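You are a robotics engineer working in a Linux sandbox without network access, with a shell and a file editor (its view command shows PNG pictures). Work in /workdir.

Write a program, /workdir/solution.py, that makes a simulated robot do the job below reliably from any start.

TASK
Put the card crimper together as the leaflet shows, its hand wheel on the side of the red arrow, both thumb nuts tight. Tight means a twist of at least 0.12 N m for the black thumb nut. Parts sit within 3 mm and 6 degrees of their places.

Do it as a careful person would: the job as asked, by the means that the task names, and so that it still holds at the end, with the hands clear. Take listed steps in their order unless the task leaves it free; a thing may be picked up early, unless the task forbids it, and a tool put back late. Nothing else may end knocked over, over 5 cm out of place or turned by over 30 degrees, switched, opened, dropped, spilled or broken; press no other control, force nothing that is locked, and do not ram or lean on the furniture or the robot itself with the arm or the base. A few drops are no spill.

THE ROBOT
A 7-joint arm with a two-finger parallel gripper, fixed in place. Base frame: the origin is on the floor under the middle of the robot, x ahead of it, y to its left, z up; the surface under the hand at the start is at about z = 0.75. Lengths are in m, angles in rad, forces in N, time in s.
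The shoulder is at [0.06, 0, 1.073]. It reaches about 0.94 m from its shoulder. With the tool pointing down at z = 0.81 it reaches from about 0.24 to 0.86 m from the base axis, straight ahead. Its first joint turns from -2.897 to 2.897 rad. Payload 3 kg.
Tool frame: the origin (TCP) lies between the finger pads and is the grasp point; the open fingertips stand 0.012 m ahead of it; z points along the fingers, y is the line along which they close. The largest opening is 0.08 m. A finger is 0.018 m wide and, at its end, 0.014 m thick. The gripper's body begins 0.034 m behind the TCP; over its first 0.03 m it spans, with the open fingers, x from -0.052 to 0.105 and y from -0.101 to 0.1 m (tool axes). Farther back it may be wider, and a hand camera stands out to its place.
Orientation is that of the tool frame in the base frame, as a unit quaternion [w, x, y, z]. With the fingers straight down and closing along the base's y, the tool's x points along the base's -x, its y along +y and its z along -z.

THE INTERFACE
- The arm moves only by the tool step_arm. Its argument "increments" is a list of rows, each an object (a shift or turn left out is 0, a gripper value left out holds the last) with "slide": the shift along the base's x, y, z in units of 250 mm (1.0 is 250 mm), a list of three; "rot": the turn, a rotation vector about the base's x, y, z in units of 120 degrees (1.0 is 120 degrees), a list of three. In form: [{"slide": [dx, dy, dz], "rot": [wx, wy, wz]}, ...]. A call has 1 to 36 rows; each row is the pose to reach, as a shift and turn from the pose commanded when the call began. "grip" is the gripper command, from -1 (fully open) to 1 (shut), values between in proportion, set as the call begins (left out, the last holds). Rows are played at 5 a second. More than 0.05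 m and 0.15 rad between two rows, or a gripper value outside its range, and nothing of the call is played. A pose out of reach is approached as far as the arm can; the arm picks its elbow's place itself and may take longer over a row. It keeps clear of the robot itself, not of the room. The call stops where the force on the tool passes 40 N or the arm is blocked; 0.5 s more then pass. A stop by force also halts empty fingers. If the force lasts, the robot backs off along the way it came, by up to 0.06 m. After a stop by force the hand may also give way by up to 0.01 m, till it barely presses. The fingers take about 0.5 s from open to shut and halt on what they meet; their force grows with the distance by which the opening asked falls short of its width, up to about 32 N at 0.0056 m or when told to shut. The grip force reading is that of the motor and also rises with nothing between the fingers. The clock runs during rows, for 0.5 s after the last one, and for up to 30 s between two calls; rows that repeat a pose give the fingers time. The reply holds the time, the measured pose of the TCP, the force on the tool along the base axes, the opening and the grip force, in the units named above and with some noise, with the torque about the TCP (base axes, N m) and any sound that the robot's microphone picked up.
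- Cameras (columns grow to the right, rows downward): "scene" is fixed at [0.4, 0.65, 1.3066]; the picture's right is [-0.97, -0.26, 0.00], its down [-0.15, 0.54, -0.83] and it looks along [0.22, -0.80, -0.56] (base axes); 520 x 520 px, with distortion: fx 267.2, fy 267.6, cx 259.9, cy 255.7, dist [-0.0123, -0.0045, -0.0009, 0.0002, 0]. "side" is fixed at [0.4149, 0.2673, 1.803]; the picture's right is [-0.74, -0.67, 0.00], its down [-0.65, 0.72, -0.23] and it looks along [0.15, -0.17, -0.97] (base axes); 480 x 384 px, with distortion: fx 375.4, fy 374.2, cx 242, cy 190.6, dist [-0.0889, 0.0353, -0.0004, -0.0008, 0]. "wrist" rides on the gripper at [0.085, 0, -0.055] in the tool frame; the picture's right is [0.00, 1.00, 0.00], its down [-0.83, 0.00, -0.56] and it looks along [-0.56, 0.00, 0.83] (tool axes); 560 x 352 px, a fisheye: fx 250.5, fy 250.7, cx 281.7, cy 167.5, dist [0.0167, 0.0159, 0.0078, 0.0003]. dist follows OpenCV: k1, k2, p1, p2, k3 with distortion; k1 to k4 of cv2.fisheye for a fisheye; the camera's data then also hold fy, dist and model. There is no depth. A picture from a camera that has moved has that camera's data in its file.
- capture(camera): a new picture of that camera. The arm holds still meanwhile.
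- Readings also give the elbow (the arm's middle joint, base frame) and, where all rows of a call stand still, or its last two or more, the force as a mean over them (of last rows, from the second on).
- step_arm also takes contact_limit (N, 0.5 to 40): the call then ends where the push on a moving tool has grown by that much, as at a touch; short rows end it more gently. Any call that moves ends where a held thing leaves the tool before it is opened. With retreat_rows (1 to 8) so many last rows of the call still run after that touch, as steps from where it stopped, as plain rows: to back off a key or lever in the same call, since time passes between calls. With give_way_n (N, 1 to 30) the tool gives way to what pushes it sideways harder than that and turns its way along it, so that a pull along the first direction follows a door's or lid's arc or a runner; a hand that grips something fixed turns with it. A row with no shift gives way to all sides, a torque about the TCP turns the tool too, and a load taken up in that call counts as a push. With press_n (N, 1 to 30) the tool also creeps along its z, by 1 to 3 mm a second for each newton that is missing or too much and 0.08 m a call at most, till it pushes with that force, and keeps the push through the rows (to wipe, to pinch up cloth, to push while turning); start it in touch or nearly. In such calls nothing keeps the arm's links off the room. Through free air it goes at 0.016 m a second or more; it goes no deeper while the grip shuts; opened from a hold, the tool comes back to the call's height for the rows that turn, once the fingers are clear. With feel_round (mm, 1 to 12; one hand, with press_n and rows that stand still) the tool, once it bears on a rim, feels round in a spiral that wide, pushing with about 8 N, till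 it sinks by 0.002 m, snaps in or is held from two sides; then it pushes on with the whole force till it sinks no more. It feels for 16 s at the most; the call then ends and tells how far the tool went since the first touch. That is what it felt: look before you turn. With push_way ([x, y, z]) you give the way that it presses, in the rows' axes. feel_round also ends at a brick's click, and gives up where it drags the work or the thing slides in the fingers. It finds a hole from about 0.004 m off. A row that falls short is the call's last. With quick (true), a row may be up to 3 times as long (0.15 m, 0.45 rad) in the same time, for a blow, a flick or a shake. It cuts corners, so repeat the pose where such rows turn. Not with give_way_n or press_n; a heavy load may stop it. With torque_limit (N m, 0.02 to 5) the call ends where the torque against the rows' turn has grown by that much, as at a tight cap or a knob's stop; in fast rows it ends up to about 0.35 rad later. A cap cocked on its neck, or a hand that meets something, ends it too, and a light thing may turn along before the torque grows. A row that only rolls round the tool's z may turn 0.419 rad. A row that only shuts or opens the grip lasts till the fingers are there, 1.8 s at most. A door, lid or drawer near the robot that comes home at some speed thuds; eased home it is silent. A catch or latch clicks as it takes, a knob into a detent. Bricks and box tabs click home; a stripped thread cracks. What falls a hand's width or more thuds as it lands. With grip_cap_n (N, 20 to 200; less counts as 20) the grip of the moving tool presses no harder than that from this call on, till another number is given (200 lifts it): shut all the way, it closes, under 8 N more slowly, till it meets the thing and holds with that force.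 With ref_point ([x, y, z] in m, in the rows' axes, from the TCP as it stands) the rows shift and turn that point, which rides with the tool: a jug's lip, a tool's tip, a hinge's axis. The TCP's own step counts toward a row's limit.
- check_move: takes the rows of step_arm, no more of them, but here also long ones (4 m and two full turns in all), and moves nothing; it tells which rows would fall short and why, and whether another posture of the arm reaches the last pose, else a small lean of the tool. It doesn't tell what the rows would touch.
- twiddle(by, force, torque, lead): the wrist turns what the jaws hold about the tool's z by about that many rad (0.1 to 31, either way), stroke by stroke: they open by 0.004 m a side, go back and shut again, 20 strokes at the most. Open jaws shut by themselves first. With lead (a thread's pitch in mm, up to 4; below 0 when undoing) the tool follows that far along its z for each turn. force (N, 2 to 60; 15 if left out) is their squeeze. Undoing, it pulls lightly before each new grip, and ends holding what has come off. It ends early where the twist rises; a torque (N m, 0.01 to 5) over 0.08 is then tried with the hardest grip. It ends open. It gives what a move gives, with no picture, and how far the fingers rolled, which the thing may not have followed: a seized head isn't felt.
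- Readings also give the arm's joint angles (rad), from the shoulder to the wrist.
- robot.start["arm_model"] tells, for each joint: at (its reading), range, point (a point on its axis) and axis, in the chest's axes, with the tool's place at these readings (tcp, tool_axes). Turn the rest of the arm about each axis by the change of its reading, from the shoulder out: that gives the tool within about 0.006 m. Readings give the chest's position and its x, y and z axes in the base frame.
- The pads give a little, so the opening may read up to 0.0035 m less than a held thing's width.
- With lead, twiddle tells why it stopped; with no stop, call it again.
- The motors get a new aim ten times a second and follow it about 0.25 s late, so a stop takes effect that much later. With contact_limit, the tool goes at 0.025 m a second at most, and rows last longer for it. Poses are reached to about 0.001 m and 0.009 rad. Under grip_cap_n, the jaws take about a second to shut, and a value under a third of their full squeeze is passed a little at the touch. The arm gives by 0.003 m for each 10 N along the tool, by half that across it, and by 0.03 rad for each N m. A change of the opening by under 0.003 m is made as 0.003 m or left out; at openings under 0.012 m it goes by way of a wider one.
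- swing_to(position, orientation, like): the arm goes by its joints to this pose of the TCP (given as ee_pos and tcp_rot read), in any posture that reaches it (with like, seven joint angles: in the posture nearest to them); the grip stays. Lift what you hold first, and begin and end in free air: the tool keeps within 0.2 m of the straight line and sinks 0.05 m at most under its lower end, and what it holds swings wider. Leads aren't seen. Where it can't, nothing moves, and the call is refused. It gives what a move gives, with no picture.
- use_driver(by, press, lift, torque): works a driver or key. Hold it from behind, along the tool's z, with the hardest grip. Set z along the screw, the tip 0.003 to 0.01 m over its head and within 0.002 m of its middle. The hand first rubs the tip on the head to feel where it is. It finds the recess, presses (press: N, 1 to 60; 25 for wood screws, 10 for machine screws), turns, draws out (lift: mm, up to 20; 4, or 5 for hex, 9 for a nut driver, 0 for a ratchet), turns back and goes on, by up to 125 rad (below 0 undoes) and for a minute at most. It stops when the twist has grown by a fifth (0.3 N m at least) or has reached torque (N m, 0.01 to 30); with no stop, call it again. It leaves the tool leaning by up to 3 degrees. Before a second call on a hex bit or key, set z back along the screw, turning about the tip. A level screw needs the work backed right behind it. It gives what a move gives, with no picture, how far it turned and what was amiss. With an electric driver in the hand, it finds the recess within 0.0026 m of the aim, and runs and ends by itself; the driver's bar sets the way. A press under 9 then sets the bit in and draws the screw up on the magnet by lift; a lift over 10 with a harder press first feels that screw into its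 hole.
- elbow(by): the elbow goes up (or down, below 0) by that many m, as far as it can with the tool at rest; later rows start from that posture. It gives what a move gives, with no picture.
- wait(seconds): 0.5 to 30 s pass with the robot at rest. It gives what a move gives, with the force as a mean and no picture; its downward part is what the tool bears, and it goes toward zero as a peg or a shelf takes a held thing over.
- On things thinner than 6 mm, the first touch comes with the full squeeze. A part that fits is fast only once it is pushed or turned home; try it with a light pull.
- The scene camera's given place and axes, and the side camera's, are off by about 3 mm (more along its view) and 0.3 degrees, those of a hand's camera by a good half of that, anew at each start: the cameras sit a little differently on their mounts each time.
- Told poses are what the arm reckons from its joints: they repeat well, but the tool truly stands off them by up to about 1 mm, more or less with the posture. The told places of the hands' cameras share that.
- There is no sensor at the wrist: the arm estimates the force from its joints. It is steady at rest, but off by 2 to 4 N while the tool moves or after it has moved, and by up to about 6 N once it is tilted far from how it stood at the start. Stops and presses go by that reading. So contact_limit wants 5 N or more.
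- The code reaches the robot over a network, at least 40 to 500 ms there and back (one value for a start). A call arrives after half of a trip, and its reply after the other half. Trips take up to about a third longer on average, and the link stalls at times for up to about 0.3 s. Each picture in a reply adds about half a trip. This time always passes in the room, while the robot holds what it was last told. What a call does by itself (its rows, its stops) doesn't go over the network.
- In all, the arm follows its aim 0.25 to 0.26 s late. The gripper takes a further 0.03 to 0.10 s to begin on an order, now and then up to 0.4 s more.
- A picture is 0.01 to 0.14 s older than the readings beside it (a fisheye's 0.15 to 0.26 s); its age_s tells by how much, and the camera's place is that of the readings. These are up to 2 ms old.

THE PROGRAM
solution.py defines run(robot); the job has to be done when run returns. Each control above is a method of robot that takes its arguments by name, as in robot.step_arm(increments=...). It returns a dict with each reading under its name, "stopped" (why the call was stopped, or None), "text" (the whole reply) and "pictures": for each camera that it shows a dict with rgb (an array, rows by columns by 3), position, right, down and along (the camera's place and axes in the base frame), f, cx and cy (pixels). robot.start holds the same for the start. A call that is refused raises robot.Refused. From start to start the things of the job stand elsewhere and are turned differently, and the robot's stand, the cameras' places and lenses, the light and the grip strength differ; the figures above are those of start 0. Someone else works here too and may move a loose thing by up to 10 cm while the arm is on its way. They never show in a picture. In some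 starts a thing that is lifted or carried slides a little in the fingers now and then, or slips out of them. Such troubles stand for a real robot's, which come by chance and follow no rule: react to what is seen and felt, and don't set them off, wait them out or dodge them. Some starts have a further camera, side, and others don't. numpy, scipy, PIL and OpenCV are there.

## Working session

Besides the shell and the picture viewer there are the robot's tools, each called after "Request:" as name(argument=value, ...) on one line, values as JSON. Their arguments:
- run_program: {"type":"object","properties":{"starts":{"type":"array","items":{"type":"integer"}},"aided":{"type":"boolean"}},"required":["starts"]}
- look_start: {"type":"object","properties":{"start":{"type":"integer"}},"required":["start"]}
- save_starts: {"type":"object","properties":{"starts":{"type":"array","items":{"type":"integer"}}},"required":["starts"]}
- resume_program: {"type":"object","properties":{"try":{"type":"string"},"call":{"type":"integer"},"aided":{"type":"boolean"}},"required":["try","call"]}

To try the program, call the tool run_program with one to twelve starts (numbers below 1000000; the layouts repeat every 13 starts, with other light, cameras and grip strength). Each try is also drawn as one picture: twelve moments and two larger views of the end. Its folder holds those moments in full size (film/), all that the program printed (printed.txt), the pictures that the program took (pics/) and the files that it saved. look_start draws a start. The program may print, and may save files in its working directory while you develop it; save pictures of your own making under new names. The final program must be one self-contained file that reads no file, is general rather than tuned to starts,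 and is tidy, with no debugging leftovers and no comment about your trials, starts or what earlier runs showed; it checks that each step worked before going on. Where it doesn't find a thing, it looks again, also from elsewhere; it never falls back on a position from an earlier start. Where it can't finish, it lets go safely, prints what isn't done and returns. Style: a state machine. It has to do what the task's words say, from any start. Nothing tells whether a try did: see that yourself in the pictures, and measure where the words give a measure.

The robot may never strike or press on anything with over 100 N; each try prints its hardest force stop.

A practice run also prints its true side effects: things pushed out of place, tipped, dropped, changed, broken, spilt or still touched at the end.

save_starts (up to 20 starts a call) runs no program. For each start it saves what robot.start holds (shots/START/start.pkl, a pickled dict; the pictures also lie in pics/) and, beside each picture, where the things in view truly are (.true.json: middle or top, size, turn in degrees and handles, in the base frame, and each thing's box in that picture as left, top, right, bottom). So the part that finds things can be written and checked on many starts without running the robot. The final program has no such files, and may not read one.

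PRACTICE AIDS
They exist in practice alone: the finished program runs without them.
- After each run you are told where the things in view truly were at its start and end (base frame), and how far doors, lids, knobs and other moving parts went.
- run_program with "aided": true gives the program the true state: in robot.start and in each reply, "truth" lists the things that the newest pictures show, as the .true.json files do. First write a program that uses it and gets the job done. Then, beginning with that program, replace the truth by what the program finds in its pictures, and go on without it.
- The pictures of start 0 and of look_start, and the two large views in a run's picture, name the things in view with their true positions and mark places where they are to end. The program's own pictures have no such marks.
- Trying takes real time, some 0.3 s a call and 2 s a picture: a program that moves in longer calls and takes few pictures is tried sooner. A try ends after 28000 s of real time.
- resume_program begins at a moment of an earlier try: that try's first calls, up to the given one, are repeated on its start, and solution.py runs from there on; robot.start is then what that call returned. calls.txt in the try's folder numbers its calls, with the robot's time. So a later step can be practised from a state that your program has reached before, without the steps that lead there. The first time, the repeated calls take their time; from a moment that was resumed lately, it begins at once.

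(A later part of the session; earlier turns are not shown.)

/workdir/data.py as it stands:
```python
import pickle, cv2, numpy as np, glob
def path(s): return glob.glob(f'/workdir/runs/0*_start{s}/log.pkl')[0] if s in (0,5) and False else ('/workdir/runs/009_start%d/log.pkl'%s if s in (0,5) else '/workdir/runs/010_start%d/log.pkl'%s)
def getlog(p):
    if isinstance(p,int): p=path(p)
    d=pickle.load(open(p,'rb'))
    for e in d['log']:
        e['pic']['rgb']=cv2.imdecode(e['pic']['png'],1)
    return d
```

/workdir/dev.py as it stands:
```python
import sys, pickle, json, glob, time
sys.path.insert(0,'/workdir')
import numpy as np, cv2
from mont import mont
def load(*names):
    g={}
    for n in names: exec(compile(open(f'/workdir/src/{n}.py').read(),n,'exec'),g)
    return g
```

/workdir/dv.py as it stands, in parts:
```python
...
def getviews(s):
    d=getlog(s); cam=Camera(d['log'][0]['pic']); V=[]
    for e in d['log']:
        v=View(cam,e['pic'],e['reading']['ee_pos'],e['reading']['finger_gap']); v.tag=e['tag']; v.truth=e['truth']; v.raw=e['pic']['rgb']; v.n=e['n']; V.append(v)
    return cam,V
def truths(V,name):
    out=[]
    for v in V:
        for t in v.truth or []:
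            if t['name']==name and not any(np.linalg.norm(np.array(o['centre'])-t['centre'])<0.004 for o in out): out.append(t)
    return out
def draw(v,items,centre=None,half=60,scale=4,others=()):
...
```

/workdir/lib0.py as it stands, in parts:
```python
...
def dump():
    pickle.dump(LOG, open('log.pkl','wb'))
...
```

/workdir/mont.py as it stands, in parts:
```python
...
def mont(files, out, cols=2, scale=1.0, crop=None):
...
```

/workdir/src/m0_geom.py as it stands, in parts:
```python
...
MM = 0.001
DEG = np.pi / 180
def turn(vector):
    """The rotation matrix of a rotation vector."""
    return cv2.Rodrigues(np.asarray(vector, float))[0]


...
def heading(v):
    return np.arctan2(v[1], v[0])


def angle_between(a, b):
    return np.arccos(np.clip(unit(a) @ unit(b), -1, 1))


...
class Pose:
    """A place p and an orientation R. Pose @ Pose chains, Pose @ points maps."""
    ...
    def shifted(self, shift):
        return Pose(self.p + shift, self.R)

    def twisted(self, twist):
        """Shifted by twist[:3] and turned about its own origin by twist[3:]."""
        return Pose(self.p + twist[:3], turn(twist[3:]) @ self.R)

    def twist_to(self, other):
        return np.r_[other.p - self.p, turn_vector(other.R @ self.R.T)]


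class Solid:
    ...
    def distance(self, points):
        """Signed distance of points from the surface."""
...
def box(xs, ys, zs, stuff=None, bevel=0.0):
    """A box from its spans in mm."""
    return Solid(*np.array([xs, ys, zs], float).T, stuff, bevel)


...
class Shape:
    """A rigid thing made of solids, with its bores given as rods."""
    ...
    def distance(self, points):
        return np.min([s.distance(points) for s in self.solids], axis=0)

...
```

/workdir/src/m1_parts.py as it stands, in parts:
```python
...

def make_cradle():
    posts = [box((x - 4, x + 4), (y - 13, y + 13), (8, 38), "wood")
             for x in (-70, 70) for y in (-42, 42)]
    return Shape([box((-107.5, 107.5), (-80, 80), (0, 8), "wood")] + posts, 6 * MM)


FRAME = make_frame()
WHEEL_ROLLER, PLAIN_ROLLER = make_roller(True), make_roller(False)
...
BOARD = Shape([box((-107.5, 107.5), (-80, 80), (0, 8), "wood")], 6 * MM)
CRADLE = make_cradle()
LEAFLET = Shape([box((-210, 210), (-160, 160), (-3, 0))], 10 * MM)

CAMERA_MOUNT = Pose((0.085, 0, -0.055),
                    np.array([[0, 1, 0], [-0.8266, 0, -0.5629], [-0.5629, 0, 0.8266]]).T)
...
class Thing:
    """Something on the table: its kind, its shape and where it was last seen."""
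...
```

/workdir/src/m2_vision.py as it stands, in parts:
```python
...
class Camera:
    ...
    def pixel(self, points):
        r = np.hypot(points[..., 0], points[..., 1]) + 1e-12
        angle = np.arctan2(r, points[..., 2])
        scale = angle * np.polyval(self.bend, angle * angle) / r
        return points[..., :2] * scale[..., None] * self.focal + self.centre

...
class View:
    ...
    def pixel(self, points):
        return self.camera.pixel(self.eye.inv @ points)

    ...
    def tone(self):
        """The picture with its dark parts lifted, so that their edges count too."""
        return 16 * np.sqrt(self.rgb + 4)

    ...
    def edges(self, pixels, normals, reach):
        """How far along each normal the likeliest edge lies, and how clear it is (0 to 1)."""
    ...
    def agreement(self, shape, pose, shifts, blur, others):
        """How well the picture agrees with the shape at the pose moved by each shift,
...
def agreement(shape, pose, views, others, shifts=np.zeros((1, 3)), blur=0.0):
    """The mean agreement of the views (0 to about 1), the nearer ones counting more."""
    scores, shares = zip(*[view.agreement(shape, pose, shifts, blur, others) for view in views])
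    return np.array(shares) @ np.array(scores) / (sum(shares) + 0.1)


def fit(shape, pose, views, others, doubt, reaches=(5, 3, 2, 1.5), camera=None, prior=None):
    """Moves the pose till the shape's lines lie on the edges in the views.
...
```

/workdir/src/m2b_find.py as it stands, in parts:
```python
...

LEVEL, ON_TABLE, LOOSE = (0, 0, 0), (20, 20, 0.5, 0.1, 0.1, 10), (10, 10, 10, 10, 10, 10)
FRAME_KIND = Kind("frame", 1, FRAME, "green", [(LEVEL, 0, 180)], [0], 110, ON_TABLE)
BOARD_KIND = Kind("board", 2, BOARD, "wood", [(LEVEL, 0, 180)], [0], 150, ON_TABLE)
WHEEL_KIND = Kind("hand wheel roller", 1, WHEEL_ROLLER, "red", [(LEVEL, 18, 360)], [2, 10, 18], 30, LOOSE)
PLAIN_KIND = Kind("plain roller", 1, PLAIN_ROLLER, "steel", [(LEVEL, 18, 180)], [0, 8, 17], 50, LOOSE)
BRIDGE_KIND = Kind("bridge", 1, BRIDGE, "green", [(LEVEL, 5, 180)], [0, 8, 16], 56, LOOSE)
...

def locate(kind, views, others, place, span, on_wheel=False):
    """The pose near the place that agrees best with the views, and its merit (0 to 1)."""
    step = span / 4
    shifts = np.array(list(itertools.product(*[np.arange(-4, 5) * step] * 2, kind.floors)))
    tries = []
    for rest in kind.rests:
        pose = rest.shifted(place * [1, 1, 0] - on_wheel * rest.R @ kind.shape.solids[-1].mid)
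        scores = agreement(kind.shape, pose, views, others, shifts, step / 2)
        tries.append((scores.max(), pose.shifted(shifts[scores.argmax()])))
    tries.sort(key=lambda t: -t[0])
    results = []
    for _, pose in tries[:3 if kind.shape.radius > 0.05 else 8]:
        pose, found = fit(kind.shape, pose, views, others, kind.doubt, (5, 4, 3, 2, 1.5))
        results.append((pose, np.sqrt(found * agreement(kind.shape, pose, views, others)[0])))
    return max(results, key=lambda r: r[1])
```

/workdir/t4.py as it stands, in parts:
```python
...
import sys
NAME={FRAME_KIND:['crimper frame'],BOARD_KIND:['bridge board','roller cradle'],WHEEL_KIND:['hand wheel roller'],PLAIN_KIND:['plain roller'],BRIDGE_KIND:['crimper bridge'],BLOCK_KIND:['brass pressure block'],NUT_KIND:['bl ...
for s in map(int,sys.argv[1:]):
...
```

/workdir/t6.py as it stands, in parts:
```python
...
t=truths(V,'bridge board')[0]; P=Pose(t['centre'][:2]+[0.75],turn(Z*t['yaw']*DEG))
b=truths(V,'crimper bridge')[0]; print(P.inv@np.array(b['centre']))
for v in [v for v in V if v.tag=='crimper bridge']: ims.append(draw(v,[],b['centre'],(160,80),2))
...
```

View /workdir/v/a.png

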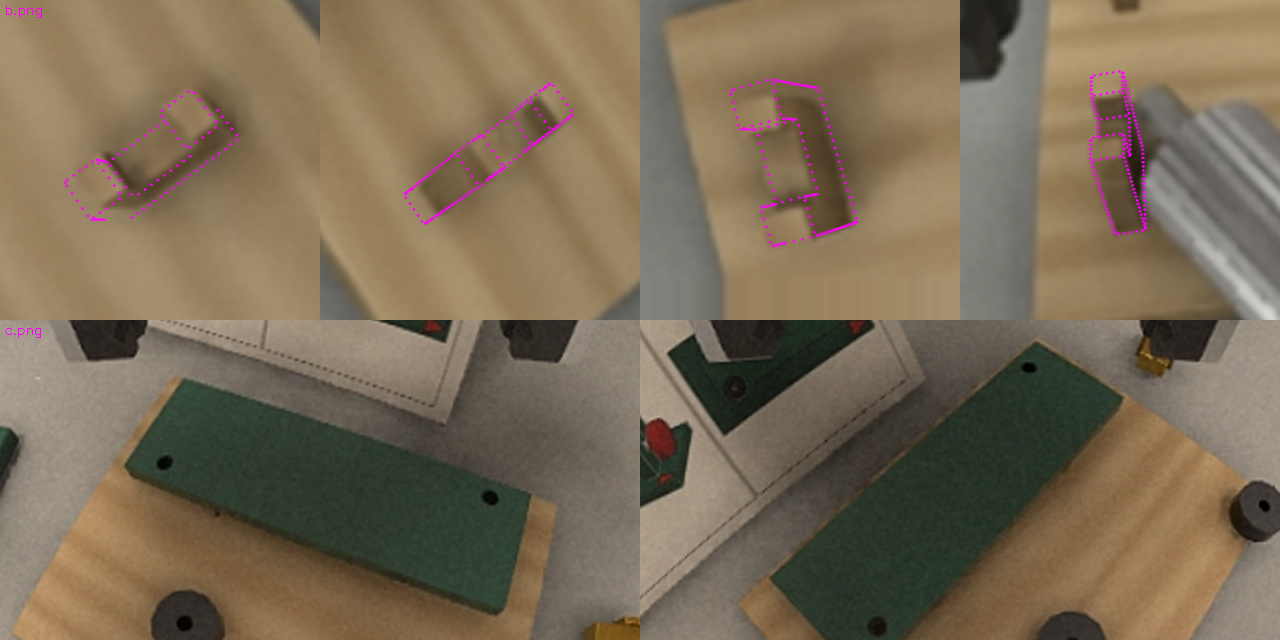

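```bash
cd /workdir; python3 - <<'E'
p='src/m1_parts.py'; s=open(p).read()
s=s.replace('''def make_cradle():
    posts = [box((x - 4, x + 4), (y - 13, y + 13), (8, 38), "wood")
             for x in (-70, 70) for y in (-42, 42)]
    return Shape([box((-107.5, 107.5), (-80, 80), (0, 8), "wood")] + posts, 6 * MM)


''','')
s=s.replace("CRADLE = make_cradle()\n",'''POSTS = Shape([box((x - 4, x + 4), (y + y0, y + y1), (8, top), "wood") for x in (-82, 62) for y in (-42, 42)
               for y0, y1, top in ((-14, -7, 38), (-7, 7, 29), (7, 14, 38))])
BATTENS = Shape([box((x - 5, x + 5), (10, 70), (8, 16), "wood") for x in (-45, 45)])
''')
open(p,'w').write(s)
E
cat > t7.py <<'E'
from dv import *
import sys
NAME={WHEEL_KIND:'hand wheel roller',PLAIN_KIND:'plain roller',BRIDGE_KIND:'crimper bridge',BLOCK_KIND:'brass pressure block',NUT_KIND:'black thumb nut'}
for s in map(int,sys.argv[1:]):
    cam,V=getviews(s); 
    t=truths(V,'crimper frame')[0]; F=Pose(t['centre'][:2]+[0.75],turn(Z*t['yaw']*DEG))
    F,f=fit(FRAME,F,[v for v in V if v.tag=='frame'],[],FRAME_KIND.doubt*[1,1,3,1,1,1],(5,3,2,1.5,1.5),cam)
    print('start',s,'frame',round(f,2),(F.p-(t['centre'][:2]+[0.75]))*1000,'mount',CAMERA_MOUNT.twist_to(cam.mount)*1000)
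    things=[Thing(FRAME_KIND,FRAME,F)]; out=[]
    for kind,n in NAME.items():
        vs=[v for v in V if v.tag==n]
        for k in range(0,len(vs)-1,2):
            v=vs[k:k+2]; T=[t for t in v[1].truth if t['name']==n]
            if not T: print('  none',n); continue
            t=min(T,key=lambda t:np.linalg.norm(v[0].pixel(np.array(t['centre']))-cam.centre))
            t0=time.time()
            pose,m=locate(kind,v,things,np.array(t['centre'])+[0.003,-0.004,0],0.012 if kind.count==2 else 0.024)
            c=pose@(X*0.011*(kind is WHEEL_KIND))
            tilt=angle_between(pose.R[:,2],Z)/DEG if kind.count==2 or kind is BRIDGE_KIND else np.arcsin(pose.R[2,0])/DEG
            print('  %-18s %.1fs m%.2f'%(kind.name,time.time()-t0,m),((c-t['centre'])*1000).round(1),'tilt %.1f/%s yaw %.1f/%s'%(tilt,t['tilt'],heading(pose.R[:,0])/DEG,t['yaw']))
            out.append((kind.name,pose.p,pose.R,[V.index(x) for x in v],m))
    pickle.dump((cam.mount.p,cam.mount.R,F.p,F.R,out),open(f'v/fit{s}.pkl','wb'))
E
export OMP_NUM_THREADS=1 OPENBLAS_NUM_THREADS=1; python3 t7.py 0 1 2 3 4 5 6 > o1.txt 2>&1 & python3 t7.py 7 8 9 10 11 12 > o2.txt 2>&1; wait; cat o1.txt o2.txt
```

```text
start 0 frame 0.73 [0.911 0.156 2.248] mount [-1.388  1.207 -1.121 -1.738 -3.28  -1.279]
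  hand wheel roller  1.0s m0.68 [ 0.8 -0.2  0.7] tilt -0.5/0 yaw -99.6/-99.0
  plain roller       0.6s m0.67 [0.7 0.8 0.4] tilt -6.6/6 yaw 169.6/-10.0
  bridge             0.5s m0.60 [0.1 0.6 1.7] tilt 1.0/0 yaw 88.1/-92.0
  brass block        1.5s m0.75 [-0.4 -0.4  1.4] tilt 0.5/0 yaw 70.8/71.0
  brass block        1.4s m0.66 [0.5 1.2 1.5] tilt 1.7/0 yaw 74.6/-106.0
  thumb nut          1.0s m0.73 [0.9 0.5 1.3] tilt 1.6/0 yaw 1.6/98.0
  thumb nut          0.8s m0.71 [0.8 0.7 0.8] tilt 1.4/0 yaw -172.9/-74.0
start 1 frame 0.77 [ 0.404 -0.014  0.763] mount [-1.296 -1.332  2.636 -1.06   1.074 -1.127]
  hand wheel roller  0.7s m0.77 [ 1.  -0.3 -0.5] tilt -0.2/0 yaw -8.0/-8.0
  plain roller       0.4s m0.73 [ 1.2 -0.6 -0.1] tilt 0.1/0 yaw 51.9/-128.0
  bridge             0.4s m0.67 [-0.1 -1.   0.4] tilt 0.4/0 yaw 47.6/-132.0
  brass block        1.1s m0.79 [-0.5 -0.2  0.5] tilt 0.6/0 yaw 40.2/-140.0
  brass block        1.1s m0.78 [-0.4 -0.1  1.2] tilt 0.3/0 yaw 139.1/140.0
  thumb nut          0.9s m0.78 [-0.4 -1.2  1. ] tilt 1.1/0 yaw -1.1/-132.0
  thumb nut          0.8s m0.73 [-0.5 -0.1  0.4] tilt 39.5/42 yaw -111.2/-175.0
start 2 frame 0.79 [0.258 0.197 2.732] mount [-0.722  0.484 -0.46  -4.705 -1.299  5.552]
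  hand wheel roller  0.6s m0.70 [ 0.8 -0.3  1. ] tilt -1.1/2 yaw 47.6/47.0
  plain roller       0.4s m0.77 [1.2 0.4 1.1] tilt 0.5/0 yaw 88.2/-92.0
  bridge             0.4s m0.66 [ 0.  -0.2  1.4] tilt 1.4/0 yaw 89.7/-90.0
  brass block        1.0s m0.79 [ 0.4 -0.4  1.4] tilt 0.8/0 yaw 98.1/-82.0
  brass block        1.0s m0.81 [ 0.5 -0.4  1.4] tilt 0.5/0 yaw 98.2/-82.0
  thumb nut          0.8s m0.82 [ 0.2 -0.3  1.9] tilt 0.4/0 yaw -0.0/-135.0
  thumb nut          0.7s m0.72 [ 0.1 -0.5  2. ] tilt 1.1/0 yaw -0.2/-90.0
start 3 frame 0.79 [0.257 0.089 1.799] mount [-0.362  1.186  0.484 -5.076  1.031  1.085]
  hand wheel roller  0.7s m0.70 [-0.4  0.5  3.5] tilt 0.0/0 yaw -80.6/-80.0
  plain roller       0.4s m0.75 [ 0.2  1.6 -2.5] tilt -1.1/0 yaw 154.2/155.0
  bridge             0.3s m0.64 [-0.4  0.8  0. ] tilt 1.5/0 yaw 88.0/-92.0
  brass block        1.3s m0.65 [0.  0.7 0.8] tilt 90.4/90 yaw -94.2/-94.0
  brass block        1.4s m0.77 [ 0.2 -0.   1. ] tilt 0.8/0 yaw 146.8/147.0
  thumb nut          1.0s m0.69 [-0.1 -0.   2.5] tilt 0.3/0 yaw -3.1/178.0
  thumb nut          1.0s m0.65 [-0.2 -0.1  3.2] tilt 89.4/90 yaw 170.8/-9.0
start 4 frame 0.74 [-0.497 -0.053  3.106] mount [-0.41   2.284 -1.965 -1.407 -0.857  3.641]
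  hand wheel roller  0.9s m0.73 [-0.2 -0.1  1.8] tilt 1.9/124 yaw -84.1/-84.0
  plain roller       0.6s m0.55 [ 0.1  0.8 -1.7] tilt 5.7/6 yaw 31.6/32.0
  bridge             0.5s m0.68 [-0.2  0.2  2.1] tilt 0.9/0 yaw 85.7/-94.0
  brass block        1.5s m0.69 [ 0.1 -0.2  1.1] tilt 0.4/0 yaw 127.3/-52.0
  brass block        1.6s m0.83 [-0.1  0.   0.6] tilt 0.4/0 yaw 113.3/114.0
  thumb nut          1.1s m0.83 [-0.7  0.4  2. ] tilt 0.8/0 yaw 2.4/-67.0
  thumb nut          0.7s m0.81 [ 0.4 -0.4  2.1] tilt 0.7/0 yaw -1.4/80.0
start 5 frame 0.82 [ 1.543 -0.166 -1.385] mount [ 1.425 -0.491 -1.661 -3.864  0.114  0.968]
  hand wheel roller  0.6s m0.58 [-0.  -0.7 -2.6] tilt 0.7/0 yaw -67.5/-67.0
  plain roller       0.4s m0.74 [ 1.1 -0.2 -3.6] tilt 0.1/0 yaw 79.9/-100.0
  bridge             0.4s m0.67 [ 0.6 -0.1 -2.9] tilt 1.5/0 yaw 134.5/-45.0
  brass block        1.2s m0.64 [ 0.3  0.1 -3.2] tilt 90.1/90 yaw -31.9/40.0
  brass block        1.1s m0.40 [ 0.6 -0.9 -1.3] tilt 2.6/0 yaw 46.1/-134.0
  thumb nut          0.8s m0.79 [ 1.2 -0.3 -1.8] tilt 0.6/0 yaw 0.3/-164.0
  thumb nut          0.7s m0.79 [ 0.6  0.1 -2.8] tilt 0.9/0 yaw -0.1/79.0
start 6 frame 0.8 [0.134 0.179 1.938] mount [-2.034 -0.2   -0.908 -1.738  3.025 -0.39 ]
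  hand wheel roller  0.7s m0.41 [ 0.4  1.  -3.6] tilt -1.7/0 yaw -98.8/-96.0
  plain roller       0.5s m0.40 [  9.8   6.9 -21.4] tilt -0.1/0 yaw 79.6/-96.0
  bridge             0.3s m0.70 [-0.2 -0.5  1.1] tilt 0.7/0 yaw 69.3/-111.0
  brass block        1.1s m0.69 [ 0.6 -0.5  0. ] tilt 0.6/0 yaw 1.1/1.0
  brass block        1.0s m0.84 [-0.1  0.1  1.1] tilt 0.3/0 yaw 17.9/18.0
  thumb nut          0.7s m0.78 [ 0.2 -0.2  1.7] tilt 1.1/0 yaw 0.0/-111.0
  thumb nut          0.7s m0.73 [0.2 0.1 1.3] tilt 12.4/11 yaw -59.6/139.0
start 7 frame 0.82 [ 0.886 -0.164 -0.311] mount [-2.402  0.985  2.463 -3.557 -3.058 -8.466]
  hand wheel roller  0.9s m0.40 [ 4.9  2.7 -0.4] tilt -1.0/0 yaw -60.0/-57.0
  plain roller       0.6s m0.50 [ 0.6  0.4 -1.7] tilt -0.2/53 yaw 117.3/-64.0
  bridge             0.4s m0.66 [-0.3  0.  -1.6] tilt 0.6/0 yaw 129.2/-51.0
  brass block        1.5s m0.79 [ 0.7 -0.4 -1.1] tilt 0.9/0 yaw 127.4/-54.0
  brass block        1.1s m0.65 [-0.3 -0.2 -0.7] tilt 0.9/0 yaw 32.7/32.0
  thumb nut          0.8s m0.78 [-0.6 -0.5 -0.3] tilt 0.1/0 yaw 1.3/-51.0
  thumb nut          1.0s m0.74 [-0.6 -0.3  0.4] tilt 1.4/0 yaw 6.7/32.0
start 8 frame 0.8 [-0.25  -0.534 -0.611] mount [-2.693  0.087  2.416 -3.082  0.262 -2.642]
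  hand wheel roller  1.0s m0.46 [-2.5  0.  -1.2] tilt -0.9/0 yaw -91.3/-94.0
  plain roller       0.7s m0.70 [ 1.2 -0.6 -3. ] tilt 6.7/7 yaw 0.1/-180.0
  bridge             0.5s m0.70 [-0.3 -0.6 -0.8] tilt 0.6/0 yaw 90.0/-90.0
  brass block        1.5s m0.78 [-0.8 -0.4 -0.6] tilt 0.3/0 yaw 120.5/-59.0
  brass block        1.4s m0.85 [-0.4 -0.6 -0.5] tilt 0.5/0 yaw 36.5/37.0
  thumb nut          1.2s m0.75 [-0.7 -0.8 -0.4] tilt 90.2/90 yaw 174.9/174.0
  thumb nut          0.9s m0.81 [ 0.2 -0.6 -1. ] tilt 10.1/9 yaw -50.7/3.0
start 9 frame 0.82 [-0.466  0.217  0.95 ] mount [ 0.911 -0.489 -2.991 -2.095 -2.815 -1.397]
  hand wheel roller  0.6s m0.70 [ 0.2  1.3 -0.8] tilt 0.0/0 yaw -80.6/-81.0
  plain roller       0.4s m0.76 [-0.6  0.3 -0.4] tilt 0.1/0 yaw 99.5/-81.0
  bridge             0.3s m0.64 [0.  1.2 0.5] tilt 0.5/0 yaw 90.1/-90.0
  brass block        1.0s m0.68 [-0.   0.8  0.8] tilt 90.6/90 yaw -93.7/-94.0
  brass block        1.1s m0.80 [0.2 0.8 0.3] tilt 0.3/0 yaw 154.9/155.0
  thumb nut          0.8s m0.76 [-0.3  0.9  1.2] tilt 0.4/0 yaw -3.7/-96.0
  thumb nut          0.7s m0.79 [-0.2  0.8  0.3] tilt 11.1/10 yaw -117.6/134.0
start 10 frame 0.77 [-0.544  0.265 -0.339] mount [-2.058 -0.018  2.24  -0.857  2.941 -2.635]
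  hand wheel roller  0.9s m0.48 [ 1.7 -0.1 -0.3] tilt 0.7/0 yaw -92.7/-94.0
  plain roller       0.5s m0.44 [-1.6  0.3  0.5] tilt 0.6/0 yaw 88.6/-94.0
  bridge             0.5s m0.61 [-0.5  0.  -0.6] tilt 0.4/0 yaw 90.9/-89.0
  brass block        1.5s m0.73 [-0.5  0.4 -0.6] tilt 0.5/0 yaw 140.5/141.0
  brass block        1.3s m0.60 [-0.3  0.2  0.1] tilt 0.4/0 yaw 77.9/78.0
  thumb nut          0.8s m0.69 [ 0.2  0.6 -0.3] tilt 42.1/42 yaw -178.2/19.0
  thumb nut          0.7s m0.75 [ 0.4 -0.2  0. ] tilt 2.1/0 yaw -63.9/-129.0
start 11 frame 0.83 [0.443 0.157 0.221] mount [-1.583  0.825  0.302 -2.535 -0.635  1.888]
  hand wheel roller  0.6s m0.70 [ 0.5  0.5 -1.3] tilt 0.2/0 yaw -89.3/-89.0
  plain roller       0.4s m0.57 [ 1.7  1.8 -6. ] tilt 0.6/0 yaw 90.1/-89.0
  bridge             0.3s m0.70 [ 0.  -0.3 -0.8] tilt 0.5/0 yaw 87.5/-92.0
  brass block        1.1s m0.69 [ 0.1 -0.1 -0.2] tilt 90.1/90 yaw -111.6/69.0
  brass block        1.1s m0.84 [-0.1 -0.2 -0.4] tilt 89.7/90 yaw 9.2/10.0
  thumb nut          0.7s m0.75 [ 0.2 -0.3  0.6] tilt 1.0/0 yaw -2.3/-165.0
  thumb nut          0.7s m0.83 [ 0.2 -0.1  0.2] tilt 0.5/0 yaw 1.0/-122.0
start 12 frame 0.76 [-0.609 -0.966  0.978] mount [ 2.067  0.248 -1.513 -2.798  0.06  -6.303]
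  hand wheel roller  1.1s m0.48 [-2.  -2.7 -0.5] tilt -0.8/0 yaw -31.9/-35.0
  plain roller       0.6s m0.58 [ 0.3 -0.8 -0.2] tilt 0.5/9 yaw 141.5/141.0
  bridge             0.5s m0.60 [-0.8 -0.4 -1.1] tilt 1.1/0 yaw 124.8/-55.0
  brass block        1.3s m0.66 [-1.5 -0.7 -0.4] tilt 0.5/0 yaw 20.1/-159.0
  brass block        1.0s m0.71 [-0.3 -1.3  0.3] tilt 0.3/0 yaw 104.7/105.0
  thumb nut          0.7s m0.73 [-0.5 -0.7  0.5] tilt 1.3/0 yaw -1.1/162.0
  thumb nut          0.7s m0.81 [ 0.1 -0.4  0.5] tilt 0.6/0 yaw -0.0/71.0
```

```bash
cd /workdir; cat > t8.py <<'E'
from dv import *
ims=[]
SH={k.name:k.shape for k in (WHEEL_KIND,PLAIN_KIND,BRIDGE_KIND,BLOCK_KIND,NUT_KIND)}
for s,k in ((6,0),(6,1),(7,0),(10,1)):
    cam,V=getviews(s); mp,mR,fp,fR,out=pickle.load(open(f'v/fit{s}.pkl','rb')); cam.mount=Pose(mp,mR)
    n,p,R,vi,m=out[k]
    for i in vi: ims.append(draw(V[i],[(SH[n],Pose(p,R))],p,(135,75),3))
mont(ims,'v/a.png',2,1)
for s in range(13):
    d=getlog(s); o=[]
    for e in d['log']:
        p=e['pic']; R=np.array([p['right'],p['down'],p['along']]).T@CAMERA_MOUNT.R.T
        o.append(p['position']-R@CAMERA_MOUNT.p-e['reading']['ee_pos'])
    print(s,np.mean(o,0)*1000,np.std(o,0)*1000,d['start']['chest position'])
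E
python3 t8.py
```

```text
0 [-0.774  0.292 -0.379] [0.237 0.211 0.166] [0.0, -0.0001, 1.073]
1 [ 0.018  1.182 -0.413] [0.181 0.206 0.226] [-0.0001, -0.0, 1.0731]
2 [ 0.247 -0.949 -0.484] [0.235 0.169 0.27 ] [0.0, 0.0, 1.0731]
3 [-0.432  0.712 -0.512] [0.205 0.323 0.221] [-0.0001, -0.0001, 1.073]
4 [ 1.1    0.169 -0.416] [0.226 0.238 0.162] [0.0, -0.0, 1.073]
5 [ 0.793  0.52  -0.574] [0.229 0.208 0.218] [0.0, -0.0, 1.0731]
6 [-0.405 -0.718 -0.387] [0.218 0.195 0.16 ] [-0.0, 0.0, 1.0732]
7 [ 0.483 -0.857 -0.282] [0.217 0.195 0.218] [0.0002, -0.0001, 1.073]
8 [ 0.731 -0.289 -0.388] [0.176 0.213 0.201] [-0.0001, -0.0001, 1.073]
9 [ 0.328  0.862 -0.411] [0.171 0.239 0.201] [-0.0001, -0.0, 1.0731]
10 [ 0.242  0.652 -0.317] [0.163 0.201 0.238] [-0.0001, -0.0001, 1.0729]
11 [ 0.029 -0.972 -0.552] [0.228 0.262 0.226] [0.0, 0.0001, 1.073]
12 [-1.037  0.157 -0.533] [0.224 0.182 0.146] [-0.0, 0.0001, 1.073]
```

View /workdir/v/a.png

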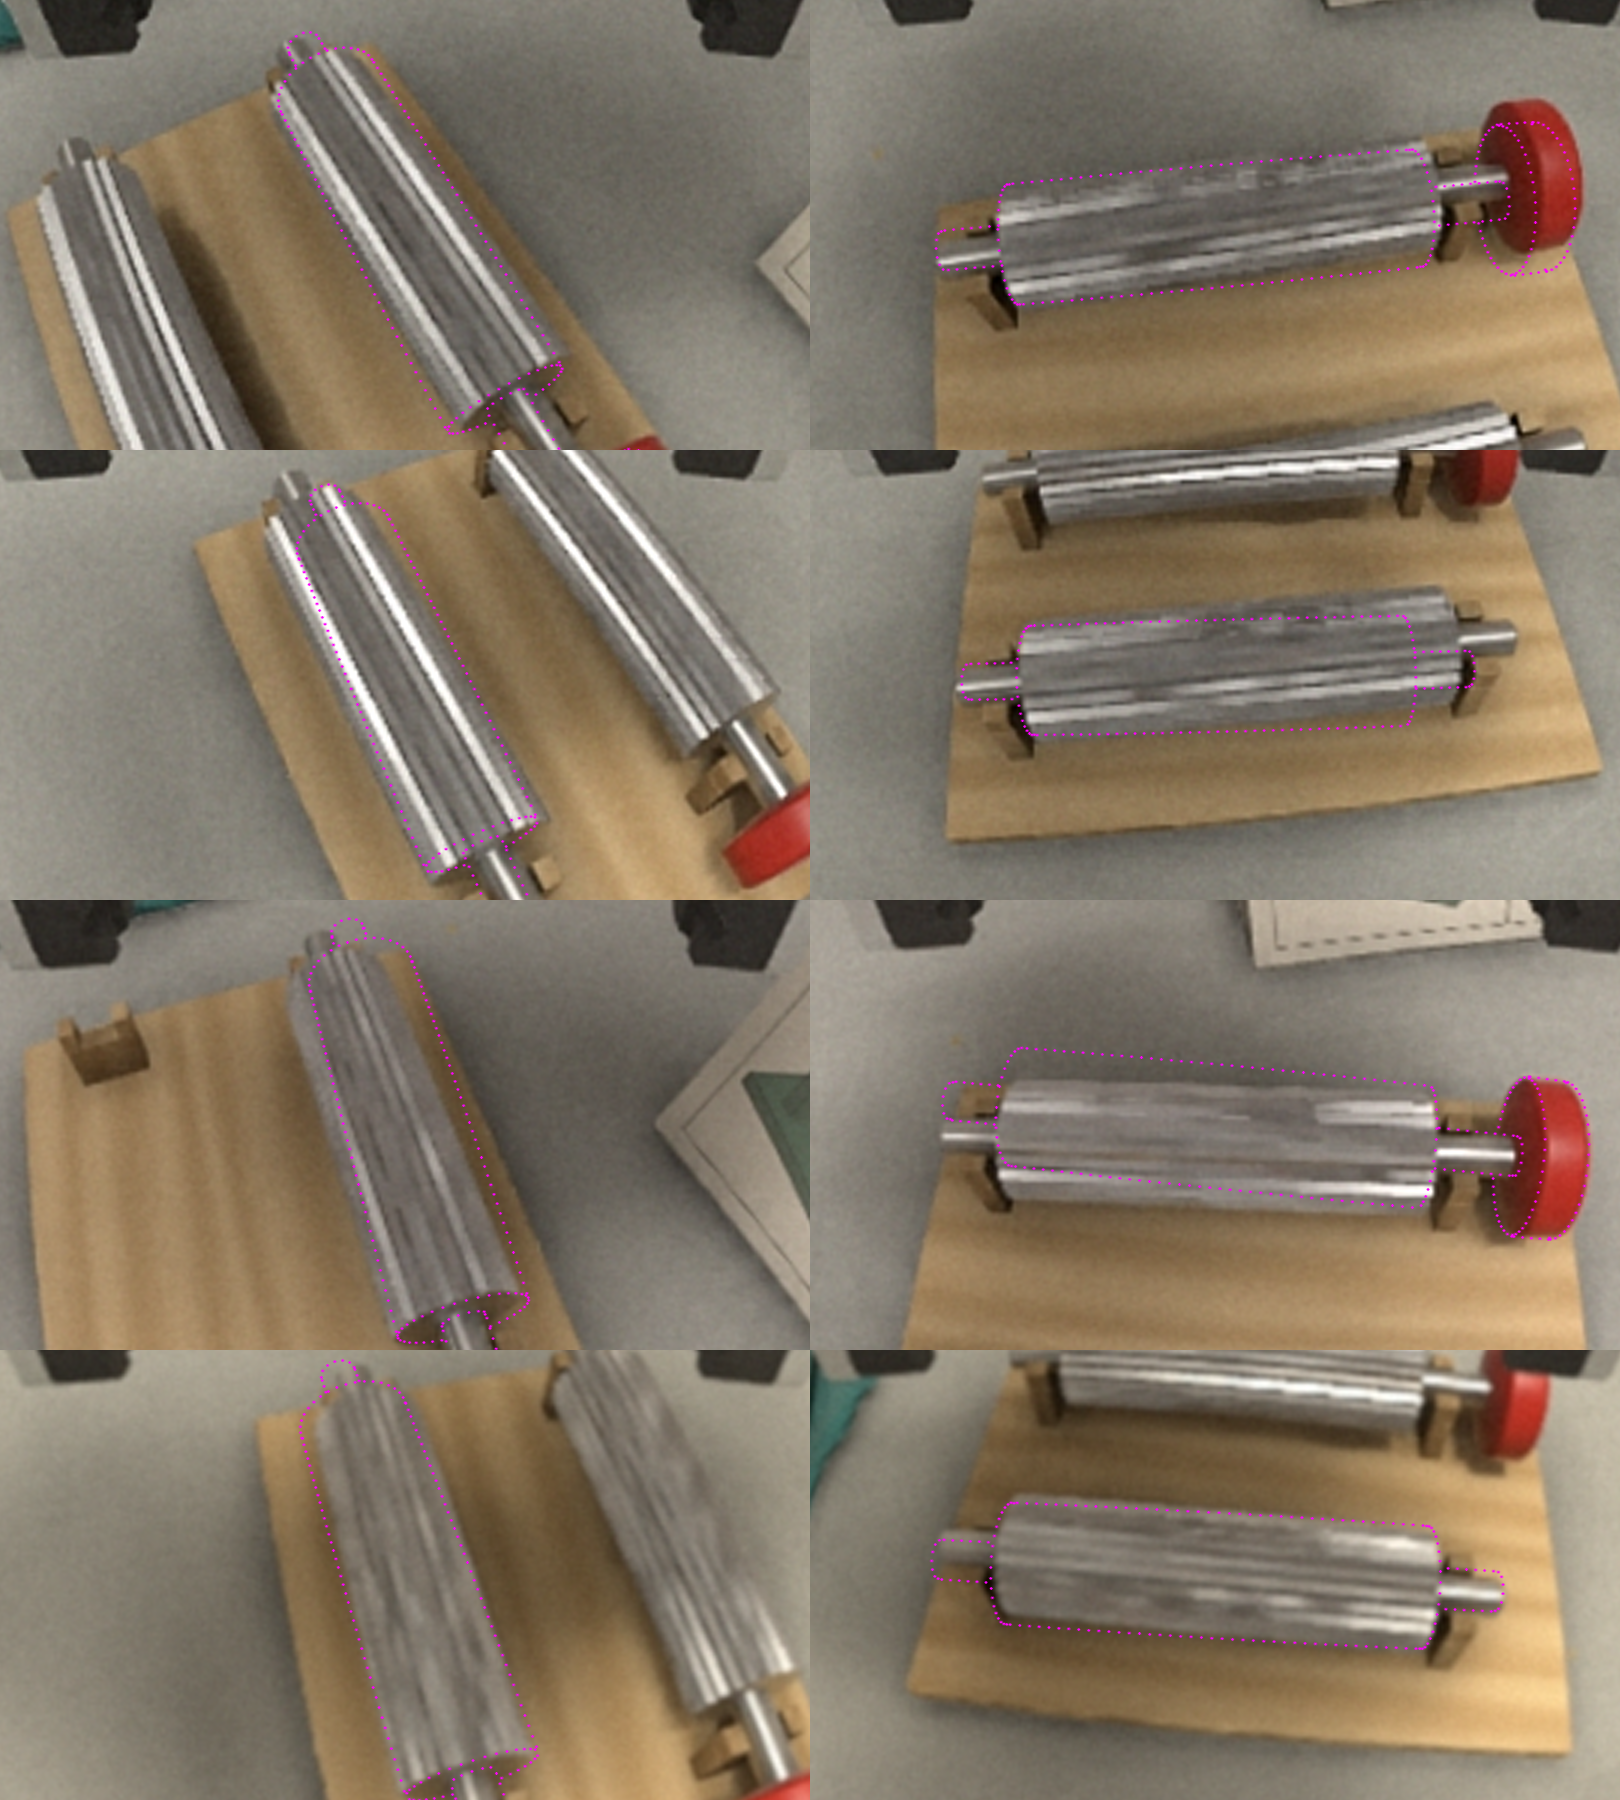

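```bash
cd /workdir; python3 - <<'E'
p='src/m2b_find.py'; s=open(p).read()
i=s.index('def locate(')
s=s[:i]+'''def lattice(step, count, heights):
    return np.array(list(itertools.product(*[np.arange(-count, count + 1) * step] * 2, heights)))


def best_try(shape, poses, shifts, blur, views, others):
    """For each pose, its best agreement over the shifts and the pose so shifted; the best first."""
    tries = []
    for pose in poses:
        scores = agreement(shape, pose, views, others, shifts, blur) * vacant(shape, pose, shifts, others)
        tries.append((scores.max(), pose.shifted(shifts[scores.argmax()])))
    return sorted(tries, key=lambda t: -t[0])


def vacant(shape, pose, shifts, others):
    """Whether the shape's core keeps out of the other things, for each shift."""
    core = pose @ (shape.solids[0].mid + np.outer((-0.8, 0, 0.8), shape.solids[0].half * X))
    free = np.ones(len(shifts), bool)
    for other in others:
        if np.linalg.norm(other.pose.p - pose.p) < other.shape.radius + shape.radius + 0.05:
            free &= other.shape.distance(other.pose.inv @ (core + shifts[:, None])).min(1) > 1 * MM
    return free


def merit(shape, pose, views, others, found):
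    """From 0 to 1: how sure it is that the shape stands at the pose."""
    return np.sqrt(found * agreement(shape, pose, views, others)[0])


def locate(kind, views, others, place, span, by_wheel=False):
    """The pose near the place that agrees best with the views, and its merit."""
    shape, step, large = kind.shape, span / 4, kind.shape.radius > 0.05
    poses = [rest.shifted(place * [1, 1, 0] - by_wheel * rest.R @ shape.solids[-1].mid) for rest in kind.rests]
    results = []
    for _, pose in best_try(shape, poses, lattice(step, 4, kind.floors), step / 2, views, others)[:3 if large else 8]:
        for fine in (1 / 2, 1 / 4) * large:
            nods = (-1, 0, 1) if len(kind.floors) > 1 else (0,)
            turns = [pose.twisted(np.r_[0, 0, 0, (a * Z + b * pose.R[:, 1]) * fine * 7 * DEG])
                     for a in (-1, 0, 1) for b in nods]
            shifts = lattice(fine * step, 2, np.array(nods) * fine * 8 * MM)
            pose = best_try(shape, turns, shifts, fine * step / 2, views, others)[0][1]
        pose, found = fit(shape, pose, views, others, kind.doubt, (5, 4, 3, 2, 1.5)[2 * large:])
        results.append((pose, merit(shape, pose, views, others, found) * vacant(shape, pose, np.zeros((1, 3)), others)[0]))
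    return max(results, key=lambda r: r[1])
'''
s=s.replace("(20, 20, 0.5, 0.1, 0.1, 10)","(20, 20, 0.3, 0.1, 0.1, 10)")
open(p,'w').write(s)
p='src/m2_vision.py'; s=open(p).read()
s=s.replace('''        """The picture with its dark parts lifted, so that their edges count too."""
        return 16 * np.sqrt(self.rgb + 4)''','''        """The picture with its dark parts lifted and its colours stressed, to show edges."""
        lifted = 16 * np.sqrt(self.rgb + 4)
        return lifted + 1.5 * (lifted - lifted.mean(2, keepdims=True))''')
open(p,'w').write(s)
E
sed -i 's/FRAME_KIND.doubt\*\[1,1,3,1,1,1\]/FRAME_KIND.doubt*[1,1,0.05,0.3,0.3,1]/' t7.py
export OMP_NUM_THREADS=1 OPENBLAS_NUM_THREADS=1; python3 t7.py 0 1 2 3 4 5 6 > o1.txt 2>&1 & python3 t7.py 7 8 9 10 11 12 > o2.txt 2>&1; wait; cat o1.txt o2.txt | grep -E 'roller|start|Err|line'; cat o1.txt o2.txt | grep -E 'block' | awk '{print $4}' | tr '\n' ' '
```

```text
start 0 frame 0.71 [0.899 0.12  0.001] mount [-1.218  1.189  1.107 -1.409 -4.755 -2.128]
  File "/workdir/t7.py", line 17, in <module>
  File "m2b_find", line 102, in locate
TypeError: can't multiply sequence by non-int of type 'numpy.bool'
start 7 frame 0.84 [ 0.727 -0.059 -0.   ] mount [-2.092  1.124  2.208 -2.551 -3.95  -9.031]
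  File "/workdir/t7.py", line 17, in <module>
  File "m2b_find", line 102, in locate
TypeError: can't multiply sequence by non-int of type 'numpy.bool'
```

```bash
cd /workdir; sed -i 's/kind.shape.radius > 0.05$/bool(kind.shape.radius > 0.05)/' src/m2b_find.py
export OMP_NUM_THREADS=1 OPENBLAS_NUM_THREADS=1; python3 t7.py 0 1 2 3 4 5 6 > o1.txt 2>&1 & python3 t7.py 7 8 9 10 11 12 > o2.txt 2>&1; wait; cat o1.txt o2.txt | grep -E 'roller|start|Err|line' | cut -c1-110; cat o1.txt o2.txt | grep -E 'block' | awk '{print $4}' | tr '\n' ' '
```

```text
start 0 frame 0.71 [0.899 0.12  0.001] mount [-1.218  1.189  1.107 -1.409 -4.755 -2.128]
  hand wheel roller  1.6s m0.72 [ 0.7 -0.2 -1.6] tilt -0.6/0 yaw -99.5/-99.0
  plain roller       0.8s m0.72 [ 0.7  0.9 -1.8] tilt -6.6/6 yaw 169.7/-10.0
start 1 frame 0.77 [ 0.274 -0.037  0.001] mount [-1.408 -1.003  3.318 -1.678  1.235  2.222]
  hand wheel roller  0.9s m0.79 [ 1.1 -0.3 -1.3] tilt -0.3/0 yaw -8.2/-8.0
  plain roller       0.7s m0.75 [ 1.2 -0.6 -0.7] tilt 0.2/0 yaw 51.7/-128.0
start 2 frame 0.76 [0.178 0.325 0.002] mount [-1.122  1.138  2.291 -4.344 -1.821  9.101]
  hand wheel roller  1.0s m0.78 [ 0.5 -0.  -0.9] tilt -1.5/2 yaw 47.1/47.0
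  plain roller       0.7s m0.81 [ 1.1  0.6 -1.2] tilt 0.4/0 yaw 88.0/-92.0
start 3 frame 0.8 [0.203 0.214 0.003] mount [-0.35   0.99   2.251 -3.918 -0.106 -2.148]
  hand wheel roller  1.7s m0.73 [-0.9  0.6  2.6] tilt -0.4/0 yaw -80.1/-80.0
  plain roller       1.3s m0.80 [-0.3  1.4 -2.8] tilt -0.6/0 yaw 154.6/155.0
start 4 frame 0.73 [-0.489 -0.09   0.001] mount [-0.182  2.547  1.4   -0.156 -3.739  3.198]
  hand wheel roller  1.0s m0.74 [-0.   0.  -1.6] tilt 2.0/124 yaw -84.2/-84.0
  plain roller       0.8s m0.77 [ 0.2 -0.3 -0.5] tilt 5.3/6 yaw 31.9/32.0
start 5 frame 0.83 [ 1.576 -0.159 -0.001] mount [ 1.659 -0.763 -2.943 -3.812 -0.613 -1.15 ]
  hand wheel roller  1.5s m0.65 [ 0.1 -0.9  0.1] tilt -0.1/0 yaw -67.4/-67.0
  plain roller       1.1s m0.79 [ 1.  -0.2 -2.3] tilt -0.1/0 yaw 80.0/-100.0
start 6 frame 0.78 [0.118 0.207 0.001] mount [-1.838 -0.305  1.21  -1.218  0.895 -1.936]
  hand wheel roller  1.0s m0.75 [ 0.2 -0.5 -1.6] tilt -0.1/0 yaw -95.8/-96.0
  plain roller       0.7s m0.77 [ 0.8  0.3 -1.4] tilt 0.4/0 yaw 84.2/-96.0
start 7 frame 0.84 [ 0.727 -0.059 -0.   ] mount [-2.092  1.124  2.208 -2.551 -3.95  -9.031]
  hand wheel roller  1.4s m0.70 [ 1.   0.3 -2.6] tilt 0.4/0 yaw -56.5/-57.0
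  plain roller       0.7s m0.64 [ 0.1 -0.2 -0.1] tilt -0.9/53 yaw 116.0/-64.0
start 8 frame 0.82 [-0.179 -0.542 -0.001] mount [-2.562 -0.086  1.841 -2.96   0.094 -3.986]
  hand wheel roller  1.3s m0.73 [ 0.3 -0.5 -1.6] tilt 0.2/0 yaw -93.8/-94.0
  plain roller       1.1s m0.74 [ 1.  -0.8 -2.1] tilt 6.6/7 yaw 0.4/-180.0
start 9 frame 0.83 [-0.466  0.217  0.001] mount [ 0.729 -0.572 -2.155 -1.593 -2.721 -2.721]
  hand wheel roller  1.5s m0.73 [ 0.4  1.4 -1.6] tilt 0.2/0 yaw -80.5/-81.0
  plain roller       1.1s m0.80 [-0.6  0.2 -1.1] tilt 0.1/0 yaw 99.5/-81.0
start 10 frame 0.78 [-0.489  0.262 -0.   ] mount [-1.9   -0.067  1.889 -0.911  2.643 -2.855]
  hand wheel roller  0.9s m0.74 [ 0.6 -0.1 -1.1] tilt -0.5/0 yaw -93.7/-94.0
  plain roller       0.7s m0.78 [-0.3 -0.3  0.1] tilt -0.0/0 yaw 85.9/-94.0
start 11 frame 0.84 [0.52  0.183 0.   ] mount [-1.48   0.636  0.603 -1.867 -1.272 -0.627]
  hand wheel roller  1.0s m0.75 [ 0.4  0.5 -1.3] tilt -0.1/0 yaw -88.9/-89.0
  plain roller       0.7s m0.77 [ 0.5  0.4 -0.8] tilt -0.3/0 yaw 91.0/-89.0
start 12 frame 0.77 [-0.578 -0.884  0.001] mount [ 1.827  0.324 -0.761 -1.771  0.857 -7.324]
  hand wheel roller  1.1s m0.66 [-0.4 -0.4 -1.9] tilt 0.1/0 yaw -34.5/-35.0
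  plain roller       0.9s m0.60 [ 0.3 -0.7 -0.9] tilt 0.4/9 yaw 141.5/141.0
m0.82 m0.69 m0.85 m0.80 m0.83 m0.84 m0.66 m0.81 m0.69 m0.87 m0.65 m0.42 m0.71 m0.88 m0.86 m0.68 m0.81 m0.88 m0.70 m0.84 m0.78 m0.64 m0.71 m0.88 m0.71 m0.73 
```

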